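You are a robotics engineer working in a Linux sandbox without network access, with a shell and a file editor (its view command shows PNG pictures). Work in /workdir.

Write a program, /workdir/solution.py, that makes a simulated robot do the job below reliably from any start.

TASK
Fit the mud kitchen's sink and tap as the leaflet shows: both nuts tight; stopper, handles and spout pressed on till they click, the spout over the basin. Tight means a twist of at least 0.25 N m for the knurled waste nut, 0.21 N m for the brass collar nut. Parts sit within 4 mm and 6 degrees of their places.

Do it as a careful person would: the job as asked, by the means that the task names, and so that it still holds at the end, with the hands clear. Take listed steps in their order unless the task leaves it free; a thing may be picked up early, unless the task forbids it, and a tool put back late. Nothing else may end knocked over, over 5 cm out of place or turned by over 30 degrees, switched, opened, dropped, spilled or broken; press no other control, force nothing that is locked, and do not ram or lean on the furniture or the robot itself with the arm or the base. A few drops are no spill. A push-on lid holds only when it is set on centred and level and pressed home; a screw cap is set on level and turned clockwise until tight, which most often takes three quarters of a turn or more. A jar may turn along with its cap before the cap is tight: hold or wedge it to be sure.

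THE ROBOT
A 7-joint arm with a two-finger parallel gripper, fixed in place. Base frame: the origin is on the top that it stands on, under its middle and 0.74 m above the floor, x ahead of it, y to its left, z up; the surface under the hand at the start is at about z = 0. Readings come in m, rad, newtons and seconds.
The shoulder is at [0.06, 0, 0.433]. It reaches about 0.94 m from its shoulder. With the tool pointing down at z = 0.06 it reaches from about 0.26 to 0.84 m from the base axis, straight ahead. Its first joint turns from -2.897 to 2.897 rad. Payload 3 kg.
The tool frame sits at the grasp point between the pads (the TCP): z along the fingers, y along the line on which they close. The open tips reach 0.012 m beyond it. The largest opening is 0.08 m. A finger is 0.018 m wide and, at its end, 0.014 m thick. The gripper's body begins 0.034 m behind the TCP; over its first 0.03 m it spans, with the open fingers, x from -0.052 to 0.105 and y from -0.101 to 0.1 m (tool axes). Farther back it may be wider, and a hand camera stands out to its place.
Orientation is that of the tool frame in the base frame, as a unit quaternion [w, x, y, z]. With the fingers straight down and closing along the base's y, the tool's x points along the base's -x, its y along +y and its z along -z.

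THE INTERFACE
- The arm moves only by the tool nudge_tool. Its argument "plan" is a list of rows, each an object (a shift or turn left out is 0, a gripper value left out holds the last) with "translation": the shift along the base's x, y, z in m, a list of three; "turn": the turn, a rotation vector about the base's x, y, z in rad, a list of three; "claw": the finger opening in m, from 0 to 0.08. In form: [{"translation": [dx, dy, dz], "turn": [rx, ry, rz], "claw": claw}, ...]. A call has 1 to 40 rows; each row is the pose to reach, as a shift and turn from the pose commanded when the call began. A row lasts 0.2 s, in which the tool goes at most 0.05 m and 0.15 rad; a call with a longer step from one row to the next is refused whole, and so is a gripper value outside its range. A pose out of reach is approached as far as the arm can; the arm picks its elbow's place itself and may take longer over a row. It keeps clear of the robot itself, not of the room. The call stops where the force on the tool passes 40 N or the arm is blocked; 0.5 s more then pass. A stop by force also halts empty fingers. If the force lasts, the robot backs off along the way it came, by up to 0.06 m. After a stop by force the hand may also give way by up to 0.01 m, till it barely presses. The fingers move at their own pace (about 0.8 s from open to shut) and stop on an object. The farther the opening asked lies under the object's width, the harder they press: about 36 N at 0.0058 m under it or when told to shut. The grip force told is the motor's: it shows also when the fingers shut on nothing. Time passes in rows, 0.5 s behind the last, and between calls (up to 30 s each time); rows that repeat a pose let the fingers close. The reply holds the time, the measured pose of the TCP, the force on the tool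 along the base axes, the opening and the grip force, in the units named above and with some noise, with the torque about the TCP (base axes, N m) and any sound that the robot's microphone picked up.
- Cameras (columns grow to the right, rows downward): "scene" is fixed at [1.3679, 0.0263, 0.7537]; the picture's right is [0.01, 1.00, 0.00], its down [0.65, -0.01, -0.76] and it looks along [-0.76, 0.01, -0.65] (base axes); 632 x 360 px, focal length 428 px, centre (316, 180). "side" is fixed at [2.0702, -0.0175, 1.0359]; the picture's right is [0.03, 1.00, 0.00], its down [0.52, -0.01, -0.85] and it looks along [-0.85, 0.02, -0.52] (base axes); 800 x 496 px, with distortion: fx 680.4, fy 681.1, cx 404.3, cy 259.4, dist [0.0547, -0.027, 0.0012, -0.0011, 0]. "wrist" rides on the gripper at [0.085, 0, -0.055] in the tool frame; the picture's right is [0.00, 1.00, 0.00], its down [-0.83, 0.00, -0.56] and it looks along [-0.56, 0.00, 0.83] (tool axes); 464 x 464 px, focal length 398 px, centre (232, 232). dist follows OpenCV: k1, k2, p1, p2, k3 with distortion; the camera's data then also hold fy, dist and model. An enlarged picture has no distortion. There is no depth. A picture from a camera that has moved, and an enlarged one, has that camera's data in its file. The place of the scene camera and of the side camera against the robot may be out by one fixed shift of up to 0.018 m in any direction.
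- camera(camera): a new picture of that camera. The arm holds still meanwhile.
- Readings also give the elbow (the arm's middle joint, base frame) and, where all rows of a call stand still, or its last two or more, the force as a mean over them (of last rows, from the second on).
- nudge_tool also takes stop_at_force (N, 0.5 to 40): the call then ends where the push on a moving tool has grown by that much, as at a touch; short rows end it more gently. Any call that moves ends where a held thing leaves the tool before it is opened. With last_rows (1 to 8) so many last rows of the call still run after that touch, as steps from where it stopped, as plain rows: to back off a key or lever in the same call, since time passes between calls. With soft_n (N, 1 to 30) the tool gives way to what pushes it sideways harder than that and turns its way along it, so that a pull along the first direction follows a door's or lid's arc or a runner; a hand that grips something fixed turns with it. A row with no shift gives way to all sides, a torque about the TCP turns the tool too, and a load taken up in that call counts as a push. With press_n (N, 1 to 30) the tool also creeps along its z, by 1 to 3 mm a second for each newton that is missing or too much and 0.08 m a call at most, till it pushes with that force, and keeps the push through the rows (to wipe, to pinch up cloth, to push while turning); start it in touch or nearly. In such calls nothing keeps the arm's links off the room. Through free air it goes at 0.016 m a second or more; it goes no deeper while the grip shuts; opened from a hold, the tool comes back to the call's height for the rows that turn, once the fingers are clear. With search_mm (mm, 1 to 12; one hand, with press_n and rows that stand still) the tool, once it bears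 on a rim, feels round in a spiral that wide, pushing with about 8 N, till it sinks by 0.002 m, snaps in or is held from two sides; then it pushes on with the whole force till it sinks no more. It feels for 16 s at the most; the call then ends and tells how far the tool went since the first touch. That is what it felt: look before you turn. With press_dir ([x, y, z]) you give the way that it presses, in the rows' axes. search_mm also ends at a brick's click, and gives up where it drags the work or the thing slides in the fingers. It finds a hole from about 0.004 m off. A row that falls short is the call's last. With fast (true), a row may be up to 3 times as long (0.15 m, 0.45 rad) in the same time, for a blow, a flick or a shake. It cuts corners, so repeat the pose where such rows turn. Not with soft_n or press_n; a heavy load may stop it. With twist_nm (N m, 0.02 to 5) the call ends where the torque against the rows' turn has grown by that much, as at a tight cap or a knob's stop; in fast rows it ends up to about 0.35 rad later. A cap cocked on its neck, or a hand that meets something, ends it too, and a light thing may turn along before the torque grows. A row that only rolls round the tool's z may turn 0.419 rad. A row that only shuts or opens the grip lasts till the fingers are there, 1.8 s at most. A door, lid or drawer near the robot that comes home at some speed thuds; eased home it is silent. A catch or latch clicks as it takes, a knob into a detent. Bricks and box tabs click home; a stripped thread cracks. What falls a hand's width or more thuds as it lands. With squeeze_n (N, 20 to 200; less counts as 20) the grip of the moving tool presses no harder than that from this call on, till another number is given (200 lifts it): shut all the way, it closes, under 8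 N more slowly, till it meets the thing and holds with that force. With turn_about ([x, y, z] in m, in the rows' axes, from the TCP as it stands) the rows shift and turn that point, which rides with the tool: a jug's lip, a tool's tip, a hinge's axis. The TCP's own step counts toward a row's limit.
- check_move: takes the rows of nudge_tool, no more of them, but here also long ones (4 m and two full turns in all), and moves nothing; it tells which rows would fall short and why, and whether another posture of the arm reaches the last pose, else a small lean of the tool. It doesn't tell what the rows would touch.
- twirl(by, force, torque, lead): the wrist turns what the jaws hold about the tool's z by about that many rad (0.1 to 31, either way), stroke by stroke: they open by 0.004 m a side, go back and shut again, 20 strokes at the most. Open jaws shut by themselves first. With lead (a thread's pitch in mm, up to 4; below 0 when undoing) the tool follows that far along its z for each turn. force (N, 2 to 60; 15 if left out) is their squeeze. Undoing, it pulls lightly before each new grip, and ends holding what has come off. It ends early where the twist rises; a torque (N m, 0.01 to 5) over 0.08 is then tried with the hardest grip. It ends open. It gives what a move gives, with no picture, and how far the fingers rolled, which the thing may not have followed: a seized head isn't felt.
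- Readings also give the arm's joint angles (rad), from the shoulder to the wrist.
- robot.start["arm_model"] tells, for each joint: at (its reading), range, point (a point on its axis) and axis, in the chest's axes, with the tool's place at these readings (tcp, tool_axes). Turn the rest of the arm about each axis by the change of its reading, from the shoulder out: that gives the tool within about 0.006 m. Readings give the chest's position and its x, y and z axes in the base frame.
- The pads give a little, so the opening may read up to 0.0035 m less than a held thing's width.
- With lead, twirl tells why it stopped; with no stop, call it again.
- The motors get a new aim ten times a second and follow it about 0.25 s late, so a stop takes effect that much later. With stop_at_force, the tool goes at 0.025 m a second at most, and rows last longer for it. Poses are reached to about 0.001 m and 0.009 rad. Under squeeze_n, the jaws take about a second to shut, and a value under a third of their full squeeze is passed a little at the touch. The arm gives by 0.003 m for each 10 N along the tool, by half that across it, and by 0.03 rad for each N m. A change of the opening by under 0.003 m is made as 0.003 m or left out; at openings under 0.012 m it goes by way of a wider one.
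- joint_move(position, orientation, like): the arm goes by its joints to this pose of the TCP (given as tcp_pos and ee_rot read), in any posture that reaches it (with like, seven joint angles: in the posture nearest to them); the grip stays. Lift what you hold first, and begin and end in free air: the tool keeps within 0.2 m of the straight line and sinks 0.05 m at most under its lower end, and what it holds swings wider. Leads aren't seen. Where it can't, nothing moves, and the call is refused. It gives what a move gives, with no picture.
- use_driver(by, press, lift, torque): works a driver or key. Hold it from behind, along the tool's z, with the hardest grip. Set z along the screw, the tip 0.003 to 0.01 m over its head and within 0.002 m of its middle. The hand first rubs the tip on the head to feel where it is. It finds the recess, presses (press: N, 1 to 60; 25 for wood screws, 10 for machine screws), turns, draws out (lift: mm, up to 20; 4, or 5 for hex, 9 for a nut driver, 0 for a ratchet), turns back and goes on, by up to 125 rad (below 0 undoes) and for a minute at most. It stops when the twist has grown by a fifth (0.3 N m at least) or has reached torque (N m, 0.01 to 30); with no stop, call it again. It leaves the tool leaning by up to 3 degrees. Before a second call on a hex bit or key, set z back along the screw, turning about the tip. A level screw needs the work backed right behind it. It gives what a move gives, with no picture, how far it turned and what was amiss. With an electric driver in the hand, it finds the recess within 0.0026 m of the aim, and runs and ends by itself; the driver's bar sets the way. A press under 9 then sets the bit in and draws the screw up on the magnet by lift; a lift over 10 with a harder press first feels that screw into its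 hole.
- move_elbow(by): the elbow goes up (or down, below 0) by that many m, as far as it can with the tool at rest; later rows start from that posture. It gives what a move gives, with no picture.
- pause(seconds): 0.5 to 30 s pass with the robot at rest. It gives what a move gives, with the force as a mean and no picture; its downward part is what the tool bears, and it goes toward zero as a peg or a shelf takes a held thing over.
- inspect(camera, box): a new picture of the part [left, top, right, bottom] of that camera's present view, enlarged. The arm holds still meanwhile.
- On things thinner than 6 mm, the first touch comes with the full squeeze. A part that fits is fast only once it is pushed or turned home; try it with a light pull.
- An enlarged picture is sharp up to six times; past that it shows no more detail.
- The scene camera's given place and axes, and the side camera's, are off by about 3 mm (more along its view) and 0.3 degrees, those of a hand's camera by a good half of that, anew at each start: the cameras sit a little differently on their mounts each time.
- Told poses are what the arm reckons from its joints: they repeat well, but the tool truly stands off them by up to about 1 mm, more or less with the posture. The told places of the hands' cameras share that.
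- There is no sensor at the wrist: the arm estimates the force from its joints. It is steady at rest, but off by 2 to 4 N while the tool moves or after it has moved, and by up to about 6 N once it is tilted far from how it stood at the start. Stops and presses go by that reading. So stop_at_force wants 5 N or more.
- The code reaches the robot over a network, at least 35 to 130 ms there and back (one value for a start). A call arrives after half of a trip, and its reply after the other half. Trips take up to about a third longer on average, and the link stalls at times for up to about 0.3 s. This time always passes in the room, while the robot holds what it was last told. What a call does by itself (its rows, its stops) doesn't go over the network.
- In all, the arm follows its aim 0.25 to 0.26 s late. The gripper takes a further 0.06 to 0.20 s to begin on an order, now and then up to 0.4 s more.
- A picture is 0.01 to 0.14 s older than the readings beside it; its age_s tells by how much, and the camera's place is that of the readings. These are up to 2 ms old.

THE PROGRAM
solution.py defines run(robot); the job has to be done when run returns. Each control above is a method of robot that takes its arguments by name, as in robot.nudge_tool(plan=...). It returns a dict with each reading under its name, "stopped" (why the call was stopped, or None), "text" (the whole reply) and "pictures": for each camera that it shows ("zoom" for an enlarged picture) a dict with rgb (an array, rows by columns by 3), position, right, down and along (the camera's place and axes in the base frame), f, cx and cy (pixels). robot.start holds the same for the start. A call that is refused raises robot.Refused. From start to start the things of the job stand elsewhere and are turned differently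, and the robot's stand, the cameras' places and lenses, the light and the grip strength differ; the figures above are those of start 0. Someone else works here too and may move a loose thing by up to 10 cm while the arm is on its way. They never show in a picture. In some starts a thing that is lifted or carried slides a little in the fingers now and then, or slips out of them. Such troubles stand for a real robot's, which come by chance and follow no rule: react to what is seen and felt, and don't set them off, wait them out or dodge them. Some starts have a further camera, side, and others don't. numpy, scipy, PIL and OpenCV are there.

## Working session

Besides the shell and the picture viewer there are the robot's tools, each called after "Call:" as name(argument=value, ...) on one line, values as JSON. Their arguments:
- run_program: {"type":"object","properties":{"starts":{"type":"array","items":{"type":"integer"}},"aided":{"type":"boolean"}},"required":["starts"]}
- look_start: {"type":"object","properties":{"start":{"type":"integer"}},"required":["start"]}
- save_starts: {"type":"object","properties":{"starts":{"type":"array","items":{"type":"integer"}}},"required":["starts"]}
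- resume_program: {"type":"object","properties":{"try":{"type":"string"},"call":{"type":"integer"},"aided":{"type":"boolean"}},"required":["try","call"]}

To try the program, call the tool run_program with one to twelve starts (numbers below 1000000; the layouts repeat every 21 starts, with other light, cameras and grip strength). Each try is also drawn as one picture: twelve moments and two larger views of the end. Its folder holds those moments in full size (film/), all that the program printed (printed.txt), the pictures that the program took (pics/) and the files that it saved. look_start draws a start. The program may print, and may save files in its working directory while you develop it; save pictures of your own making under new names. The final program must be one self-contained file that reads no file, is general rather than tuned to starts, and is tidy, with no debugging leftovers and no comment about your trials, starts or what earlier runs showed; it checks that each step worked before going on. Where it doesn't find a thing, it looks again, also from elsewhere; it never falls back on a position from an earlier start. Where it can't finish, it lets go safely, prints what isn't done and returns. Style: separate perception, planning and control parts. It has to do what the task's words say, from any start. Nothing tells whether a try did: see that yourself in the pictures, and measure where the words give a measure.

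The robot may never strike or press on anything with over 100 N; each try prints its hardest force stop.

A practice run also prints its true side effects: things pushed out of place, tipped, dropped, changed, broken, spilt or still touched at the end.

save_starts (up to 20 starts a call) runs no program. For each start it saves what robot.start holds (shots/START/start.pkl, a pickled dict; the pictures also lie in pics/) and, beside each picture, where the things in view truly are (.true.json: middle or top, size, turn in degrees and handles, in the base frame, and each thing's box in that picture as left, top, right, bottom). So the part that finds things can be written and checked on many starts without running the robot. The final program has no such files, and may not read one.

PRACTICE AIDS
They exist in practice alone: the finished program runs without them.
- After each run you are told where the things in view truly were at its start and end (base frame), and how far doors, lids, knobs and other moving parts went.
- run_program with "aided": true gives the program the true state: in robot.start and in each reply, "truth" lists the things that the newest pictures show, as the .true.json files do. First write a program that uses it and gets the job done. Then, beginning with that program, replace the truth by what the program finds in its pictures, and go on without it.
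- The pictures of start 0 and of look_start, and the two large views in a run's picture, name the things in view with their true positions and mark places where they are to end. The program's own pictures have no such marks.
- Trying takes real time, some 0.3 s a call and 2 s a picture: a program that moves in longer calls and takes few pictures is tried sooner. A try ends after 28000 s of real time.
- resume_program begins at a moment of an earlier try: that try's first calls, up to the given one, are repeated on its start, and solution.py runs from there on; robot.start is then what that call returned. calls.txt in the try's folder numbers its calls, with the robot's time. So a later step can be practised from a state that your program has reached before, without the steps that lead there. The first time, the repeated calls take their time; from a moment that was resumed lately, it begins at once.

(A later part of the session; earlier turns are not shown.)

View /workdir/v.png

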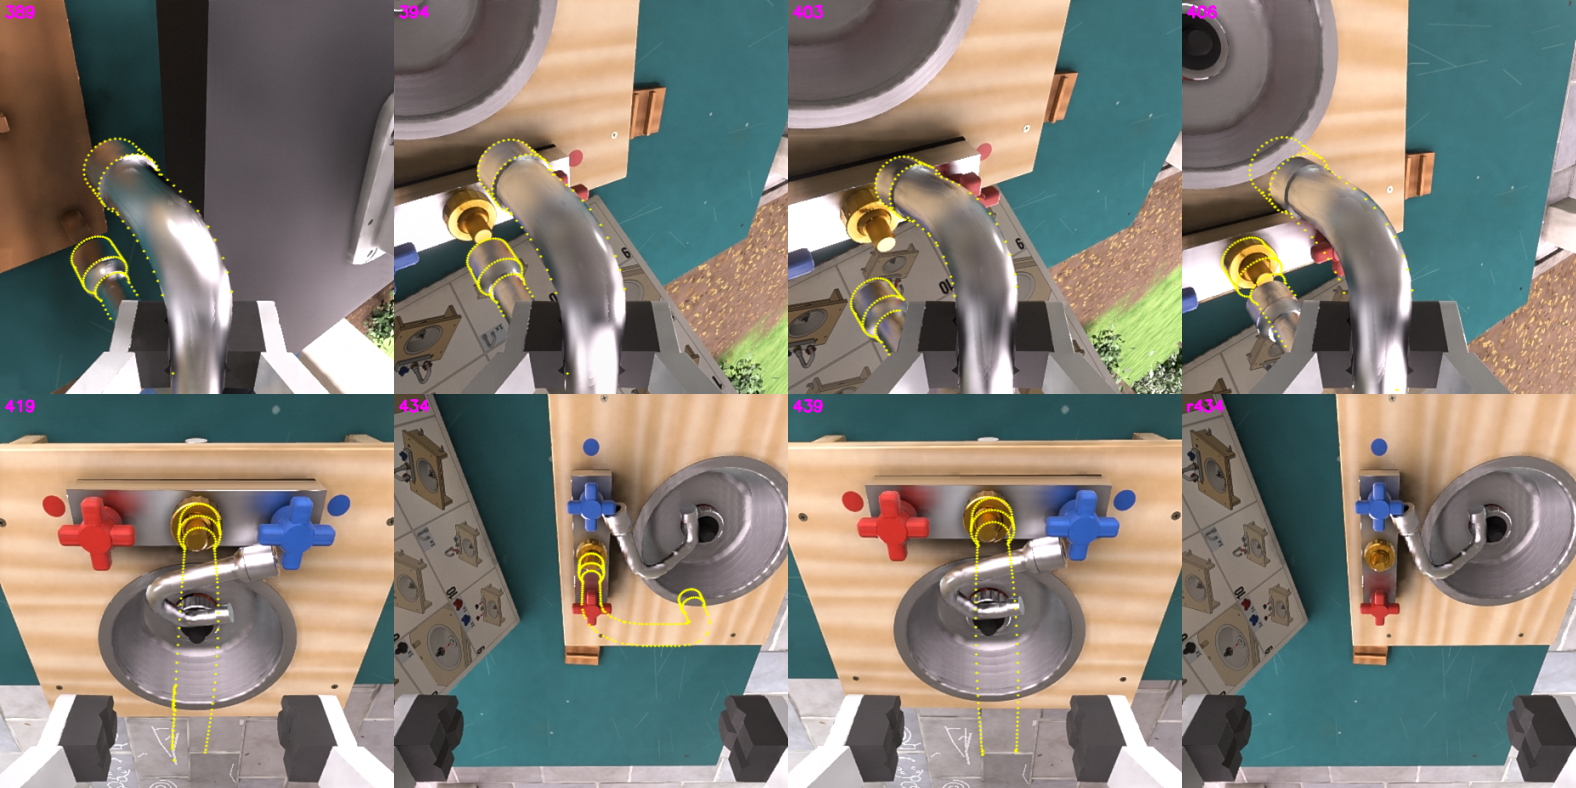

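```bash
cd /workdir; wc -l src/*.py; cat src/h_job.py
```

```text
   250 src/a_geometry.py
   173 src/b_world.py
   244 src/c_perception.py
   359 src/d_finders.py
   462 src/e_planning.py
   176 src/g_control.py
   494 src/h_job.py
  2158 total


# ======================================================================================
# The job
# ======================================================================================

ATTEMPTS = 16
TRIES_PER_GRIP = 2
TOUCH = 7                 # the growth of the force that counts as a touch
SNAG = 15                 # and as being caught
ROOM = 0.04               # the clearance at which the fingers and the elbow may move freely
FEELING_PUSH = 10         # with which a part that has missed its seat feels for it
RAKING_PUSH = 8
THREAD_LEAD = 1.5         # mm
TWIRLS = [3] + [10] * 12
HAND_ROOM = 4.5 * MM      # left between the turning hand and the basin's rim
PRESSES = (16, 24, 30, 34)
FIRM_PUSH = 28            # the most that a tight fit is pushed or pulled with
# Where along the gasket, the hand's yaw, the opening, and from which height to which (mm).
GASKET_PUSHES = ((0, np.pi / 2, 0.034, 135, 120.3), (0.032, 0, 0.004, 124, 112), (-0.032, 0, 0.004, 119, 112))
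# How far a part may be off its expected pose at the first look before a grip, and at the second.
ON_TABLE = (0.006, 0.006, 0, 0, 0, 0.08), (0.002, 0.002, 0, 0, 0, 0.02)
ON_SEAT = (0.0012, 0.0012, 0.003, 0.03, 0.03, 0.1), (0.0005, 0.0005, 0.001, 0.01, 0.01, 0.02)
SURVEY_SPOTS = ((-0.08, -0.33), (-0.2, 0.0), (-0.06, 0.3))
SPARE_SPOTS = ((0.05, -0.35), (-0.22, -0.45), (-0.2, 0.3), (0.05, 0.35), (-0.1, 0.5))


class Fitter:
    def __init__(self, robot):
        self.hand, self.planner, self.scene = Hand(robot), Planner(robot.start), Scene()
        self.held = None          # the name of the part in the fingers
        self.grip = None          # the tool's pose in that part's frame
        self.first_grip = None    # what that was when the part was taken
        self.tries = 0            # how often the part has been brought to its seat in this grip

    # ---- moving and looking ----

    def travel(self, goal, opening=None):
        """Goes to the goal by a free way. The fingers narrow at once, and widen where there is room."""
        hand, planner = self.hand, self.planner
        hand.aim, solids = hand.tool, self.scene.solids(self.held)
        if opening is not None and opening < hand.opening:
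            hand.fingers(opening)
        load = carry(inv(self.grip), SHAPES[self.held].skin()) if self.held else NO_LOAD
        skin = hand_skin(hand.opening, load if opening is None else hand_skin(opening))
        postures, gaps = planner.route(hand.aim, hand.joints, goal, skin, solids)
        tools = planner.arm.forward(postures)[0]
        tools[-1] = goal
        roomy = np.flatnonzero(gaps >= ROOM)
        if not planner.is_followed(postures, solids):
            for index in hops(postures):
                if not hand.swing(tools[index], postures[index]):
                    hand.glide(tools[index])
        elif len(roomy):
            first, last = roomy[0] if opening is not None else 0, roomy[-1] + 1
            hand.follow(tools[:first], gaps)
            hand.follow(tools[first:last], gaps[first:], opening)
            if abs(hand.joints[2] - postures[last - 1, 2]) > 0.25:      # the elbow has drifted aside
                hand.swing(hand.aim, postures[last - 1])
            hand.follow(tools[last:], gaps[last:])
        else:
            hand.follow(tools, gaps)
        if opening is not None:
            hand.fingers(opening)

    def view(self, target, distance, bearing=None, slant=0.0):
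        self.travel(self.planner.viewpoint(self.hand.aim, self.hand.mount, target, distance, self.scene.solids(),
                                           self.scene.screens(), bearing, slant), 0.08)
        return self.hand.look()

    def views(self, targets, *viewpoint):
        """Pictures of those of the targets that can be looked at."""
        for target in targets:
            try:
                yield self.view(target, *viewpoint)
            except Trouble as trouble:
                print(f"a view is left out: {trouble}")

    def survey(self):
        """Finds the worktop, the leaflet and the parts, and calibrates the camera on the way."""
        scene, hand = self.scene, self.hand
        sweep = [radius * heading(np.radians(angle)) for radius in (0.52, 0.68)
                 for angle in (30, 0, -35, 60, -65, 95, -95)]
        worktop = next((frame for frame in map(find_worktop, self.views(sweep, 0.58)) if frame is not None), None)
        if worktop is None:
            raise Trouble("the worktop is not to be seen")
        scene.set_worktop(worktop)

        overview = list(self.views([spot(worktop, *at) for at in SURVEY_SPOTS], 0.56))
        leaflet, support = find_leaflet(overview, worktop)
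        note("leaflet", support, leaflet)
        if support < 0.5:
            overview += self.views([spot(worktop, -0.25, y) for y in (-0.25, 0.25)], 0.62)
            leaflet, support = find_leaflet(overview, worktop)
        scene.others["leaflet"] = LEAFLET.solids_at(leaflet)
        scene.others["unexplored"] = [box((-2000, 2000), (-2000, 2000), (0, 135))]

        middle = spot(worktop, -0.07, 0, DECK * MM)
        around = [self.view(middle, 0.27, yaw_of(worktop) + k * np.pi / 2, 0.55) for k in range(4)]
        worktop, hand.mount = calibrate(around + overview, worktop, hand.mount)
        note("calibrated", worktop, hand.mount)
        scene.set_worktop(worktop)

        missing = [name for name in PARTS if not scene.find_handed_out(name, overview)]
        for view in self.views([spot(worktop, *at) for at in SPARE_SPOTS if missing], 0.45):
            missing = [name for name in missing if not scene.find_handed_out(name, [view])]
            if not missing:
                break
        del scene.others["unexplored"]

    def search(self, name):
        """Looks for a part afresh: on its seat or in the basin if it was last there, then round
        where it was, then all over the table."""
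        scene = self.scene
        scene.lose(name)
        near = [scene.last_seen[name] * (1, 1, 0)] if name in scene.last_seen else []
        if near and apart(near[0], place(scene.seat(name))) < 0.04 and self.inspect(name):
            return
        if near and apart(near[0], place(scene.worktop)) < 0.1 and self.look_into_basin(name):
            return
        examined = []
        for view in self.views(near + [spot(scene.worktop, *at) for at in SURVEY_SPOTS + SPARE_SPOTS], 0.45):
            if name == "gasket":      # the board may have been moved, with the spout on it
                scene.find_handed_out("spout", [view])
            for lead in scene.leads(name, view)[:3]:
                if all(apart(lead, other) > 0.025 for other in examined):
                    examined.append(lead)
                    if self.examine(name, lead):
                        return
        raise Trouble(f"the {name} is not to be seen")

    def examine(self, name, target):
        """Looks at a place from three sides, to see whether the part lies there and how."""
        distance, outward = 0.18 + 1.7 * SHAPES[name].ball[1], self.planner.arm.azimuth(target)
        views = []
        for turn in (-2, 0, 2):
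            views += self.views([target], distance, outward + turn, 0.5)
        return len(views) > 1 and self.scene.find_stray(name, target, views)

    def look_into_basin(self, name):
        """Steel on steel shows only by its edges."""
        scene = self.scene
        if name != "waste nut":
            return False
        floor = scene.seat("seal")
        view = self.view(place(floor), 0.25)
        scene.parts[name] = floor
        if not scene.confirm(name, [view], (0.004, 0.004, 0.002, 0.1, 0.1, 0), (0.045, 0.045, 0, 0, 0, 0)):
            del scene.parts[name]
        return name in scene.parts

    # ---- taking, carrying and letting go ----

    def take(self, name, planners):
        """Closes the fingers on a part, wherever it is by then, in the first grip that one of the
        planners finds. Returns which of them it was."""
        scene, hand, part = self.scene, self.hand, PARTS[name]
        for _ in range(4):
            plans = ((planner, planner(hand.aim, scene, name)) for planner in planners)
            planner, grip = next((plan for plan in plans if plan[1] is not None), (None, None))
            if grip is None:
                self.make_room(name)
                raise Trouble(f"the {name} could not be gripped where it lay")
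            far, near = ON_SEAT if scene.is_set_on(name) else ON_TABLE
            planned = scene.parts[name] @ grip
            try:
                self.travel(planned @ pose(-APPROACH * UP), part.opening * MM)
            except Trouble:
                self.planner.shunned.append(planned)
                raise
            if not scene.is_still_there(name, hand.look(), far):
                scene.lose(name)
                raise Trouble(f"the {name} is no longer where it was")
            tool = scene.parts[name] @ grip
            if norm(place(tool) - place(planned)) > 0.004:
                continue
            hand.glide(tool @ pose(-0.04 * UP), 0.01)
            stopped = hand.line(tool, 0.005, stop_at_force=TOUCH + 3)
            if stopped or not scene.is_still_there(name, hand.look(), near):
                self.planner.shunned.append(tool)
                hand.glide(tool @ pose(-APPROACH * UP), 0.008)
                continue
            if apart(place(scene.parts[name] @ grip), place(hand.tool)) > 1.2 * MM:
                hand.aim = hand.tool
                hand.glide(scene.parts[name] @ grip, 0.004)
            by_its_rim = name == "seal" and abs(grip[2, 1]) < 0.3
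            hand.fingers(part.width * MM if by_its_rim else 0)
            self.held, self.tries = name, 0
            self.grip = self.first_grip = settled(name, inv(scene.parts[name]) @ hand.tool)
            self.check_hold()
            return planner
        scene.lose(name)
        raise Trouble(f"the fingers do not get at the {name}")

    def make_room(self, name):
        """Moves aside a loose part that keeps the fingers from this one, or else this one."""
        scene, planner = self.scene, self.planner
        if scene.is_set_on(name):
            return scene.lose(name)
        for other in scene.neighbours(name):
            if planner.grip_to_set_down(self.hand.aim, scene, other) is not None:
                self.take(other, [planner.grip_to_set_down])
                self.hand.rise(LIFT)
                self.set_down()
                return self.search(other)
        self.rake(name)

    def rake(self, name):
        """Drags a loose part into the open with the fingertips."""
        scene, hand = self.scene, self.hand
        tools = self.planner.rake(scene, name)
        if tools:
            way = place(tools[1]) - place(tools[0])
            self.travel(shifted(tools[0], LIFT * UP), 0.004)
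            hand.sink(LIFT + 3 * MM, TOUCH, 0.003)
            hand.line(shifted(hand.aim, way), 0.003, press_n=RAKING_PUSH, press_dir=DOWNWARDS)
            hand.aim = hand.tool
            hand.rise(LIFT)
            scene.parts[name] = shifted(scene.parts[name], way)
        scene.lose(name)

    def check_hold(self, view=None):
        """Empty fingers shut. They are not shut on the soft seal's rim, so that it has to be seen."""
        name, frame = self.held, self.hand.tool @ inv(self.grip)
        self.scene.parts[name] = frame
        if self.hand.opening < 2 * MM or name == "seal" and view and colour_share(SHAPES[name], frame, view) < 0.25:
            self.held = None
            self.scene.lose(name)
            raise Trouble(f"the {name} is not in the fingers")

    def measure_hold(self):
        """Sees how the part sits in the fingers."""
        name, view = self.held, self.hand.look()
        self.check_hold(view)
        if not self.scene.confirm_held(name, view, self.first_grip):
            raise Trouble(f"the {name} is not seen in the fingers")
        self.grip = inv(self.scene.parts[name]) @ view.tool

    def release(self, name):
        """Opens the fingers, if they hold the part, and draws them back."""
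        hand = self.hand
        if self.held:
            hand.ease()
            self.held, self.scene.parts[name] = None, hand.tool @ inv(self.grip)
            opening = min(PARTS[name].opening * MM, hand.opening + 0.03)
            if hand.opening < opening:
                sag = (opening - hand.opening) / 2 * abs(hand.aim[2, 1])
                hand.run([shifted(hand.aim, sag * UP)] * 4, opening)
            away = UP if name == "basin" else -hand.aim[:3, 2]
            if hand.line(shifted(hand.aim, 0.05 * away), 0.005, stop_at_force=SNAG):
                raise Trouble(f"the fingers are caught at the {name}")

    def set_down(self):
        """Sets the held part on a free spot of the table, as nearly upright as the grip allows."""
        name = self.held
        tool = self.planner.rest(self.scene, name, self.grip)
        if tool is None:
            raise Trouble(f"there is no room to set the {name} down")
        self.travel(shifted(tool, LIFT * UP))
        self.check_hold()
        self.set_down_here(LIFT + MM)

    def set_down_here(self, depth=0.4):
        name, hand = self.held, self.hand
        hand.sink(depth, TOUCH, 0.003)
        note("set down", name, unrest(name, hand.tool @ inv(self.grip)), tilt_of(hand.tool), hand.tool @ inv(self.grip) @ (0, 0, 0, 1))
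        self.release(name)
        self.scene.lose(name)

    def height(self, grip=None):
        """Of the held part's foot over the table, in mm."""
        return (inv(self.scene.worktop) @ self.hand.tool @ inv(self.grip if grip is None else grip))[2, 3] / MM

    def set_on(self, name):
        """Carries the held part over its seat, lines it up and lowers it until it rests."""
        scene, hand, part = self.scene, self.hand, PARTS[name]
        seat = self.planner.seat(hand.aim, scene, name, self.grip) if self.tries < TRIES_PER_GRIP else None
        if seat is None:
            self.set_down()
            raise Trouble(f"the {name} cannot be brought to its seat in this grip")
        self.tries += 1

        def tool_at(height):
            return shifted(seat, (height - part.set_on) * MM * UP) @ self.grip

        self.travel(tool_at(part.over + HOVER / MM))
        self.measure_hold()
        if self.planner.best_seat(hand.aim, scene, name, self.grip, [seat], -2 * MM) is None:
            raise Trouble(f"the {name} has moved in the fingers")
        if hand.lower(tool_at(part.entry + 1.5), ((part.over - part.entry) * MM + HOVER) / 4.4, TOUCH):
            depth = (self.height() - part.set_on + (0 if name == "seal" else 7)) * MM
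            if name == "basin":     # the outer finger has to stay above the deck
                depth = carry(hand.tool, hand_skin(hand.opening))[:, 2].min() - (DECK + 3) * MM
            depth = min(depth, headroom(hand.tool, scene.solids(name)) + MM)
            hand.sink(depth, TOUCH, np.clip(depth / 4, CREEP, 0.004))
        if self.height() > part.set_on + 3 and part.feeling:
            hand.feel_in(FEELING_PUSH, part.feeling)
        scene.parts[name] = hand.tool @ inv(self.grip)
        note("set on", name, self.height(), place(inv(seat) @ scene.parts[name]) / MM)
        if self.height() > part.set_on + 3 or max(self.height(), self.height(self.first_grip)) < part.seat[2] - 3:
            raise Trouble(f"the {name} does not go onto its seat")

    # ---- fixing ----

    def hold_upright(self, name):
        """Holds a part that is set on with the tool on its axis."""
        if not (self.held and is_upright(name, self.grip)):
            self.release(name)
            self.take(name, [self.planner.grip_to_fix])
            if abs(self.hand.opening / MM - PARTS[name].width) > 4:
                self.release(name)
                self.scene.lose(name)
                raise Trouble(f"the {name} is not as wide in the fingers as it should be")
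            self.hand.aim = self.hand.tool
            self.hand.line(self.true_to_seat(name, self.height()), 0.001, stop_at_force=SNAG)

    def true_to_seat(self, name, height):
        """The tool's pose that has the held part on the axis of its seat, at that height."""
        seat, period = self.scene.seat(name, height), SHAPES[name].period
        turn = yaw_of(inv(seat) @ self.hand.tool @ inv(self.grip))
        return seat @ level((0, 0, 0), turn - wrap(turn, period) if period else turn) @ self.grip

    def screw(self, name):
        """The hand follows the nut down its thread only as far as it has room."""
        part, hand = PARTS[name], self.hand
        self.hold_upright(name)
        if self.height() > part.seat[2] + 3.5:
            hand.press(part.preload)
            hand.ease()
            hand.rise(2 * MM)         # or the hand would drop when the jaws open
        for turn in TWIRLS:
            room = headroom(hand.tool, self.scene.solids(name)) - HAND_ROOM
            if room < 0 and hand.opening / MM > part.width + 4:
                hand.rise(-room)
            stopped = hand.twirl(turn, part.torque, np.clip(room / MM * 2 * np.pi / turn, 0.05, THREAD_LEAD))
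            if stopped:
                break
        note("screwed", name, self.height(), stopped)
        self.release(name)
        if "torque asked" not in str(stopped):
            self.scene.lose(name)
            raise Trouble(f"the {name} is not tight")

    def click(self, name):
        hand = self.hand
        self.hold_upright(name)
        for force in PRESSES:
            if not hand.clicks:
                hand.press(force)
                note("pressed", name, self.height(), force, hand.clicks)
        if not hand.clicks:           # it may be cocked
            hand.bear(FIRM_PUSH)
            hand.wriggle()
        self.release(name)
        if not hand.clicks:
            self.scene.lose(name)
            raise Trouble(f"the {name} has not clicked")

    def flatten(self, name):
        """The gasket is a tight fit. It is guided past the stems' shoulders by its middle and
        then pushed down with the fingertips: astride the post, and last on either side of it."""
        scene, hand = self.scene, self.hand
        if self.held or scene.offset(name)[1] > 0.022:
            self.hold_upright(name)
            lowest = GASKET_PUSHES[0][-1] - self.grip[2, 3] / MM
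            goal = self.true_to_seat(name, max(114, lowest))
            for _ in range(3):
                if hand.lower(goal, 0.002, FIRM_PUSH) or self.height() < 116:
                    break
                hand.wriggle()
            note("pushed", self.height())
            try:
                self.measure_hold()
            finally:                  # it would jam if it were pulled off again
                self.release(name)
            if scene.offset(name)[1] > 0.024 or scene.offset(name)[2] > 0.12:
                raise Trouble("the gasket sticks on the stems")
        for along, yaw, opening, start, end in GASKET_PUSHES:
            tools = [scene.seat(name, 175) @ hand_down((along, 0, 0), yaw + turn) for turn in (0, np.pi)]
            above = self.planner.nearest(hand.aim, tools, hand_skin(opening), scene.solids(name))
            self.travel(above, opening)
            hand.sink((175 - start) * MM, TOUCH, 0.005)
            hand.lower(shifted(above, (end - 175) * MM * UP), 0.003, FIRM_PUSH)
            note("flatten", hand.tool[2, 3], hand.push)
            hand.glide(above, 0.012)
        scene.parts[name] = scene.seat(name)

    def centre(self, name):
        """Lets the basin drop in. If it lies on top of the drain, pushes it over from inside."""
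        scene, hand = self.scene, self.hand
        if self.held:
            return self.release(name)
        way = place(scene.seat(name)) - place(scene.parts[name])
        frame = level(place(scene.worktop), np.arctan2(way[1], way[0]))
        tools = [frame @ hand_down((0.045, 0, 0.135), yaw) for yaw in (0, np.pi)]
        above = self.planner.nearest(hand.aim, tools, hand_skin(0.004), scene.solids())
        self.travel(above, 0.004)
        hand.sink(0.021, TOUCH)
        hand.line(shifted(hand.aim, 0.024 * frame[:3, 0]), 0.002, stop_at_force=12)
        hand.glide(above, 0.006)

    # ---- the steps ----

    def inspect(self, name):
        """Looks whether a part is on its seat, and how it sits there."""
        part, scene = PARTS[name], self.scene
        seat = scene.seat(name, (part.seat[2] + part.set_on) / 2)
        distance = 0.3 if name in ("basin", "gasket", "bridge", "spout") else 0.2
        outward = self.planner.arm.azimuth(place(seat))
        from_the_side = outward + wrap(yaw_of(seat) + np.pi / 2 - outward, np.pi) if name == "spout" else None
        view = self.view(spot(seat, z=SHAPES[name].top / 2), distance, from_the_side, 0.6)
        scene.parts[name] = seat
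        rise, tilt = ((part.set_on - part.seat[2]) / 2 + 3) * MM, max(0.05, 0.8 * part.askew)
        if not scene.confirm(name, [view], (0.003, 0.003, 0.004, tilt, tilt, 0.05),
                             (0.003, 0.003, rise, part.askew, part.askew, 0)):
            scene.lose(name)
            return False
        note("inspect", name, scene.offset(name))
        return True

    def attempt(self, name):
        """Fits the part. One that has fallen over or lies awkwardly is only set down properly.
        Returns whether the part is home."""
        scene, planner = self.scene, self.planner
        if self.held not in (None, name):
            self.set_down()
        if name not in scene.parts:
            self.search(name)
        if not self.held and not scene.is_set_on(name):
            purpose = self.take(name, [planner.grip_to_set_on, planner.grip_to_set_down])
            taken_at = self.hand.aim
            self.hand.rise(LIFT)
            self.hand.clicks = 0
            if purpose == planner.grip_to_set_down:
                planner.shunned.append(taken_at)      # should the part stay behind, another grip is tried
                self.set_down()
                return False
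            self.measure_hold()
        if self.held:
            self.set_on(name)
        getattr(self, PARTS[name].fixing)(name)
        return self.inspect(name) and scene.is_home(name)

    def install(self, name):
        troubled = False
        for _ in range(ATTEMPTS):
            try:
                if troubled:
                    self.recover()
                troubled = False
                if self.attempt(name):
                    return
            except Trouble as trouble:
                print(f"{trouble}; trying again")
                troubled = self.held is not None or not troubled
        raise Trouble(f"the {name} could not be fitted")

    def recover(self):
        """Lifts the hand clear, letting go of what is fast. A part that sits badly in the fingers is set down."""
        name, hand = self.held, self.hand
        hand.yield_to_force()
        stopped = hand.line(shifted(hand.aim, LIFT * UP), 0.005, stop_at_force=FIRM_PUSH)
        if name and "force" in str(stopped):
            self.release(name)
            self.scene.lose(name)
        if self.held:
            try:
                self.measure_hold()
            except Trouble as trouble:
                print(trouble)
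                if self.held:
                    self.set_down()

    def give_up(self):
        """Leaves the hand empty and clear of the work. A held part is set down on the table or,
        failing that, on whatever is under it."""
        for step in (self.recover, self.set_down, self.set_down_here):
            try:
                if self.held or step == self.recover:
                    step()
            except Trouble as trouble:
                print(trouble)


def run(robot):
    fitter, to_do = Fitter(robot), list(PARTS)
    try:
        fitter.survey()
        while to_do:
            fitter.install(to_do[0])
            print(f"the {to_do.pop(0)} is fitted")
    except Exception as trouble:
        print(f"{trouble}; not done: {', '.join(to_do)}")
        fitter.give_up()
```

```bash
cd /workdir; cat src/d_finders.py
```

```text
def find_worktop(view):
    """The worktop's pose from its red and blue dots, or None."""
    def dots(colour):
        _, _, stats, middles = cv2.connectedComponentsWithStats((view.colour(colour) > 0.4).astype(np.uint8))
        points = view.on_level(middles + 0.5, DECK * MM)
        radii = np.sqrt(stats[:, cv2.CC_STAT_AREA] / np.pi) * view.pixel_size(points)
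        return points[np.abs(radii / MM - DOT_RADIUS) < 3.5]

    results = []
    for red, blue in itertools.product(dots("red"), dots("blue")):
        if abs(apart(red, blue) / MM - (DOTS["blue"] - DOTS["red"])) < 10:
            yaw = np.arctan2(red[0] - blue[0], blue[1] - red[1])
            frame = level((red + blue) / 2, yaw) @ pose((-STEM_LINE * MM, 0, -DECK * MM))
            results.append(fit(WORKTOP, frame, [view], (0.006, 0.006, 0, 0, 0, 0.03)))
    frame, support = max(results, key=lambda result: result[1], default=(None, 0))
    return frame if support > 0.4 else None


def calibrate(views, worktop, mount):
    """The worktop's pose and the camera's true mount, from views of the worktop all round."""
    leeway = np.array([0.01, 0.01, 0, 0.002, 0.002, 0.03] + [0.004] * 3 + [0.006] * 3)

    def corrected(values):
        return np.array([worktop, mount]) @ poses((values * leeway).reshape(2, 6))

    def misses(values):
        frame, camera = corrected(values)
        return np.concatenate([((o.view.project(carry(frame, o.points), o.view.tool @ camera) - targets)
                                * normals).sum(1) * weights for o, (targets, normals, weights) in found] + [values])

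    values = np.zeros(12)
    for reach in (10, 6, 4, 3, 2, 2):
        frame, camera = corrected(values)
        for view in views:
            view.camera = view.tool @ camera
        found = [(o, o.match(frame, reach)) for o in outlines_of(WORKTOP, frame, views)]
        values = least_squares(misses, values, loss="cauchy", f_scale=reach / 4).x
    return corrected(values)


def find_leaflet(views, worktop):
    """The leaflet stands behind the worktop; it is told by the table's colour round its face."""
    def face(across, up):
        return np.array([(LEAFLET_TOP[0] * u, y, LEAFLET_TOP[1] * u) for y in across for u in up]) * MM

    width, height = np.linspace(-195, 195, 9), np.linspace(0.05, 0.95, 6)
    inner = np.vstack([face(width, (0.05, 0.5, 0.95)), face((-195, 195), height)])
    outer = np.vstack([face(width, (0,)) + 0.015 * EX, face((-225, 225), height)])
    frames = np.array([worktop @ level((x, y, 0), yaw) for x in np.arange(-0.42, -0.15, 0.01)
                       for y in np.arange(-0.22, 0.221, 0.01) for yaw in np.arange(-0.6, 0.61, 0.05)])
    merit = 0
    for view in views:
        table = view.colour("table") - 0.5
        table[view.covered(finger_solids(view.opening), view.tool) | view.covered(WORKTOP.solids, worktop)] = 0
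        table = cv2.copyMakeBorder(table[1:-1, 1:-1], 1, 1, 1, 1, cv2.BORDER_CONSTANT, value=0)
        merit += (view.sample(table, view.project(carry(frames, outer))).mean(1)
                  - view.sample(table, view.project(carry(frames, inner))).mean(1))
    screens = WORKTOP.solids_at(worktop)
    return fit(LEAFLET, frames[np.argmax(merit)], views, (0.012, 0.015, 0, 0, 0, 0.05), screens=screens)


CELL = 2 * MM


def stencils(shape):
    """For each way that the shape may be turned: its area seen from above, and a band round it."""
    skin = shape.skin(CELL)
    reach = apart(skin, 0).max()
    middle = int(reach / CELL) + 8
    for yaw in np.arange(0, min(shape.period, np.pi) or 1e-3, 0.008 / reach):
        area = np.zeros((2 * middle + 1,) * 2, np.float32)
        area[tuple(np.round(carry(level((0, 0, 0), yaw), skin)[:, :2] / CELL).astype(int).T + middle)] = 1
        area = cv2.morphologyEx(area, cv2.MORPH_CLOSE, np.ones((2, 2)), anchor=(0, 0))
        band = cv2.dilate(area, np.ones((11, 11))) - cv2.dilate(area, np.ones((3, 3)))
        yield yaw, area / area.sum(), band / band.sum()


def colour_matches(shape, view, height, possible, count=3):
    """The best places (match, pose) for the shape, standing at that height, going by its colour."""
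    middle = view.on_level(view.centre, height + shape.top)
    steps = np.arange(-0.8, 0.8, CELL / norm(middle - place(view.camera))) * norm(middle - place(view.camera))
    cells = middle + steps[:, None, None] * EX + steps[None, :, None] * EY
    pixels = view.project(cells)
    shown = view.holds(pixels) & (view.sample(view.finger_mask(), pixels) < 0.5)
    colour = view.sample(view.colour(shape.colour), pixels) * shown
    doubt = np.where(shown, colour, 0.5).astype(np.float32)
    yaws, matches = [], []
    for yaw, area, band in stencils(shape):
        yaws.append(yaw)
        matches.append(cv2.filter2D(colour, -1, area) * (1 - cv2.filter2D(doubt, -1, band)) ** 2)
    best, which = np.max(matches, 0) * possible(cells - shape.top * UP), np.argmax(matches, 0)
    results = []
    for _ in range(count):
        cell = np.unravel_index(best.argmax(), best.shape)
        results.append((best[cell], level(cells[cell] - shape.top * UP, yaws[which[cell]])))
        best[apart(cells, cells[cell]) < 0.03] = 0
    return results


def find_part(shape, views, height, screens, possible):
    """The likeliest pose for an upright part, and its merit from 0 to 1."""
    matches = [(match, frame, view) for view in views
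               for match, frame in colour_matches(shape, view, height, possible) if match > 0.15]
    turn = 0.012 / apart(shape.skin(), 0).max() if shape.period else 0
    best = None, 0.0
    for match, frame, view in sorted(matches, key=lambda entry: -entry[0])[:5]:
        for yaw in (0, np.pi) if shape.period > np.pi else (0,):
            found, support = fit(shape, frame @ level((0, 0, 0), yaw), [view], (0.005, 0.005, 0, 0, 0, turn),
                                 screens=screens)
            if (merit := support * np.sqrt(match)) > best[1]:
                best = found, merit
    return best


NEUTRAL = 0.35            # the colour match that speaks neither for a pose nor against it


def patches(view, colour):
    """For each patch of the colour map: its middle pixel, its mask, its width and the side of its area."""
    mask = cv2.morphologyEx((colour > 0.4).astype(np.uint8), cv2.MORPH_OPEN, np.ones((3, 3)))
    mask = cv2.morphologyEx(mask, cv2.MORPH_CLOSE, np.ones((7, 7)))
    count, labels, stats, middles = cv2.connectedComponentsWithStats(mask)
    for label in range(1, count):
        pixel = view.pixel_size(view.on_level(middles[label], 0.04))
        yield middles[label], labels == label, norm(stats[label, 2:4]) * pixel, np.sqrt(stats[label, 4]) * pixel


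def find_lying(shape, target, views, colours, screens, guesses):
    """The pose of a part that lies near the target in whatever way, and its merit from 0 to 1.

    Chrome shows its colour only where it faces the sky. So the upward faces are first brought
    onto as much of the colour as they can cover in all of the views. Then the edges are fitted,
    for the best of these poses and for the guesses."""
    skin, normals = shape.surface(240)
    middle = pose(shape.ball[0])
    levers = np.array([np.sqrt(np.mean(np.cross(skin - place(middle), axis) ** 2) * 3) for axis in np.eye(3)])
    spread = np.r_[1, 1, 1, 1 / levers * (1, 1, bool(shape.period))]

    def match(stack):
        """How much each point faces upwards, and how well it has the colour."""
        points = carry(stack, skin)
        return ramp(stack[..., 2, :3] @ normals.T, 0.3, 1), np.mean(
            [view.sample(colour, view.project(points)) for view, colour in zip(views, colours)], 0)

    def cover(stack, _):
        upward, colour = match(stack)
        under_table = -(stack[:, 2, :3] @ skin.T).min(1) - stack[:, 2, 3] - MM
        return (upward * (colour - NEUTRAL)).mean(1) - 10 * under_table.clip(0)

    def alike(first, second):
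        return distance_to(shape.solids, carry(inv(first) @ second, skin), 0.01).max() < 4 * MM

    tips = [(0, 0, 0), np.pi * EX] + [side * np.pi / 2 * axis for side in (-1, 1) for axis in (EX, EY)]
    turns = [level((0, 0, 0), yaw) @ pose(turn=tip) for tip in tips for yaw in np.arange(0, 2 * np.pi, 0.7)]
    turns += list(poses(np.c_[np.zeros((40, 3)), Rotation.random(40, 0).as_rotvec()]))
    frames = pose(target) @ np.array(turns) @ inv(middle)
    frames = climb(cover, frames, middle, spread * (1, 1, 1, 0, 0, 0), (0.02, 0.01, 0.005), 20)
    frames = climb(cover, frames, middle, spread, np.geomspace(0.007, 0.0007, 12), 20)
    best = None, 0.0
    for frame in [*guesses, *distinct(frames, alike, 14)]:
        frame, support = fit(shape, frame, views, 0.002 * spread, frame @ middle, screens)
        upward, colour = match(frame[None])
        sunk = -distance_to(screens, carry(frame, skin), 0).min()
        merit = support * ramp(np.average(colour, weights=upward), 0.1, 0.7) ** 0.5 * ramp(sunk, 0.012, 0.002)
        if merit > best[1]:
            best = frame, merit
    return best


def colour_share(shape, frame, view, screens=()):
    """How well the part has its colour if it stands at that pose: its top, or the whole of it."""
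    skin = shape.skin(4 * MM)
    skin = skin[view.sees(carry(frame, skin), shape.solids_at(frame) + list(screens))]
    if not len(skin):
        return 0.0
    match = view.sample(view.colour(shape.colour), view.project(carry(frame, skin))[None])[0]
    on_top = np.abs(skin[:, 2] - shape.top) < 2.5 * MM
    return max(match.mean(), match[on_top].mean() if on_top.sum() >= 3 else 0.0)


HOLD_DOUBT = 0.14


def find_held(name, frame, view, screens):
    """The pose of a part that was gripped at that pose, and its support.

    It has stayed put, or slid downwards, or swung round. One picture tells distances badly, so
    each of these has to fit much better than the ones before to be believed."""
    shape, roll = SHAPES[name], 0.12 if name == "spout" else 0.02
    plumb = level(place(view.tool), np.arctan2(-view.tool[0, 1], view.tool[1, 1]))
    if name == "seal":        # it is held by the very tips, so that it cannot slide down and stay
        return fit(SQUEEZED_SEAL, frame @ level((0, 0, 0), yaw_of(inv(frame) @ view.tool)), [view],
                   (0.003, 0.0007, 0.0002, 0.02, 0.02, 0), plumb, screens, (0.007, 0.001, 0, 0.02, 0.03, 0))
    snug, loose = (0.0007, 0.0007, 0.0007, max(0.01, roll / 4), 0.01, 0.01), (0.003, 0.001, 0.003, 0.03, 0.06, 0.02)
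    best, most = refine(shape, frame, [view], snug, plumb, screens, (3, 2.5, 2))
    for leeway, pivot, search in ((snug, plumb, (0.001, 0.001, 0.007, roll, 0.02, 0.02)),
                                  (loose, view.tool, (0.007, 0.001, 0.007, max(0.04, roll), 0.15, 0.03))):
        found, support = fit(shape, frame, [view], leeway, pivot, screens, search)
        best, most = found if support > most + HOLD_DOUBT else best, max(most, support)
    return best, most


class Scene:
    """What has been seen: the worktop, the leaflet, the wooden rests and the parts."""

    def __init__(self):
        self.worktop = None
        self.parts = {}
        self.others = {"unexplored": [box((-2000, 2000), (-2000, 2000), (0, 280))]}
        self.last_seen = {}       # where the parts that are missing were last
        self.bare_spots = []      # places on the table that parts were handed out on

    def solids(self, without=None):
        parts = [SHAPES[name].solids_at(frame) for name, frame in self.parts.items() if name != without]
        return sum([*self.others.values(), *parts], [TABLE])

    def screens(self, without=None):
        return [solid for key, solids in self.others.items() if key != "unexplored" for solid in solids] + [
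            solid for name, frame in self.parts.items() if name != without for solid in SHAPES[name].solids_at(frame)]

    def set_worktop(self, frame):
        self.worktop, self.others["worktop"] = frame, WORKTOP.solids_at(frame)

    def seat(self, name, height=None):
        x, y, z = PARTS[name].seat
        return self.worktop @ level(np.array([x, y, z if height is None else height]) * MM, PARTS[name].turn)

    def offset(self, name):
        """How far the part is from its seat: sideways, upwards and by its angle."""
        frame, period = inv(self.seat(name)) @ self.parts[name], SHAPES[name].period
        turn = abs(wrap(yaw_of(frame), period)) if period else 0
        return apart(place(frame), 0), frame[2, 3], max(tilt_of(frame), turn)

    def is_set_on(self, name):
        if name not in self.parts:
            return False
        part, (aside, above, angle) = PARTS[name], self.offset(name)
        low = above < (part.set_on - part.seat[2] + 3) * MM
        return low and (aside < 0.02 if name == "basin" else aside < 4 * MM and angle < 0.15 + part.askew)

    def is_home(self, name):
        """The seal may still sit up its tube; the nut takes it down."""
        aside, above, angle = self.offset(name)
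        return self.is_set_on(name) and aside < 4 * MM and (name == "seal" or above < 3 * MM and angle < 0.07)

    def lose(self, name):
        if name in self.parts:
            self.last_seen[name] = spot(self.parts.pop(name), *SHAPES[name].ball[0])

    def neighbours(self, name):
        """The loose parts that leave no room for a finger beside this one, the nearest first."""
        skin = carry(self.parts[name], SHAPES[name].skin())
        gaps = {other: distance_to(SHAPES[other].solids_at(frame), skin, 0.05).min()
                for other, frame in self.parts.items() if other not in (name, *REST_HEIGHT)}
        return [other for other in sorted(gaps, key=gaps.get) if gaps[other] < 0.03 and not self.is_set_on(other)]

    def in_bounds(self, points):
        x, y, _ = np.moveaxis(carry(inv(self.worktop), points), -1, 0)
        return (np.abs(x + 0.13) < 0.33) & (np.abs(y) < 0.65)

    def on_table(self, points):
        free = distance_to(self.others["worktop"] + self.others.get("leaflet", []), points * (1, 1, 0), 0.01) > 0.008
        return free & (apart(points, place(self.worktop)) > 0.12) & self.in_bounds(points)

    def put(self, name, frame):
        """Notes where a part is, and with it the wooden rest that it may be on."""
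        self.parts[name] = frame
        if tilt_of(frame) < 0.1 and abs(frame[2, 3] - REST_HEIGHT.get(name, -1)) < 3 * MM:
            if name == "seal":
                self.others["seal rest"] = [solid.at(level(place(frame) * (1, 1, 0))) for solid in SEAL_REST]
            if name == "spout":
                board = level(place(frame), yaw_of(frame)) @ pose(-place(SPOUT_ON_BOARD))
                self.others["board"] = [solid.at(board) for solid in BOARD]

    def find_standing(self, name, views, possible):
        """The likeliest pose for a part that stands as it was handed out, and its merit."""
        screens = self.others["worktop"] + self.others.get("leaflet", [])
        if name != "spout":
            return find_part(SHAPES[name], views, REST_HEIGHT.get(name, 0), screens, possible)
        board, merit = find_part(BOARD_WITH_SPOUT, views, 0, screens, possible)
        return None if board is None else board @ SPOUT_ON_BOARD, merit

    def find_handed_out(self, name, views):
        """Looks all over the views for a part that stands as it was handed out."""
        frame, merit = self.find_standing(name, views, self.on_table)
        note("search", name, merit, frame)
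        if merit < (0.45 if name == "spout" else 0.55):
            return False
        self.put(name, frame)
        if name not in REST_HEIGHT:
            self.bare_spots.append(place(frame))
        return True

    def stray_colour(self, name, view):
        """Where the view shows the part's colour, other than on the things that are known."""
        hidden = view.covered(self.others["leaflet"] + ROBOT_STAND, pose()) | (view.finger_mask() > 0)
        hidden |= ~view.table_mask() & ~view.covered(self.others["worktop"], pose())
        things = [[solid] for solid in self.others["worktop"]]
        things += [self.others[key] for key in ("board", "seal rest") if key in self.others]
        things += [SHAPES[other].solids_at(frame) for other, frame in self.parts.items() if other != name]
        colour = np.where(hidden, np.float32(NEUTRAL), view.colour(SHAPES[name].colour) * view.foreign(things))
        for _, mask, width, _ in patches(view, colour):
            if width > 6 * SHAPES[name].ball[1]:
                colour[mask] = NEUTRAL
        return colour

    def leads(self, name, view):
        """The places where the view may show a missing part, the likeliest first."""
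        leads, radius = [], SHAPES[name].ball[1]
        for pixel, _, width, side in patches(view, self.stray_colour(name, view)):
            if width > 0.7 * radius and side > 0.25 * radius:
                ray = np.linspace(place(view.camera), view.on_level(pixel, 0), 200)
                point = ray[np.argmax(distance_to(self.solids(name), ray, 0.02) < 0.01)]
                if self.in_bounds(point):
                    away = apart(point, self.last_seen.get(name, point))
                    leads.append((abs(np.log(width / (2.4 * radius))) + away / 0.3, point))
        return [point for _, point in sorted(leads, key=lambda lead: lead[0])]

    def find_stray(self, name, target, views):
        """Looks for a part in views from round the target. It may have fallen over or onto something."""
        shape = SHAPES[name]
        colours = [self.stray_colour(name, view) for view in views]
        standing, _ = self.find_standing(name, views, lambda points: apart(points, target) < 2 * shape.ball[1])
        guesses = [] if standing is None else [standing]
        frame, merit = find_lying(shape, target, views, colours, self.screens(name), guesses)
        note("stray", name, merit, frame, views)
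        if merit < 0.5:
            return False
        frame = shape.squared(frame)
        for height in (0, REST_HEIGHT["seal"]) if name == "seal" else (0,):
            if frame[2, 2] > np.cos(0.08) and abs(frame[2, 3] - height) < 2.5 * MM:
                frame = level(np.r_[place(frame)[:2], height], yaw_of(frame))
        self.put(name, frame)
        return True

    def accept(self, name, views, frame, support):
        """Notes a part at a fitted pose if its edges and its colour bear that out."""
        colour = max(colour_share(SHAPES[name], frame, view, self.screens(name)) for view in views)
        note("confirm", name, support, colour, frame, self.parts[name], None, views)
        if support < 0.4 or colour < 0.3 * ramp(support, 0.75, 0.55):     # glare may hide the colour
            return False
        self.parts[name] = frame
        return True

    def confirm(self, name, views, leeway, search=None):
        """Looks for a part about where it was last known."""
        return self.accept(name, views, *fit(SHAPES[name], self.parts[name], views, leeway, None, self.screens(name),
                                             search))

    def confirm_held(self, name, view, grip):
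        """Looks for a part that was taken in that grip."""
        return self.accept(name, [view], *find_held(name, view.tool @ inv(grip), view, self.screens(name)))

    def is_still_there(self, name, view, leeway):
        """A view in which something stands before the part says nothing against it."""
        hidden = not outlines_of(SHAPES[name], self.parts[name], [view], self.screens(name))
        return hidden or self.confirm(name, [view], leeway)
```

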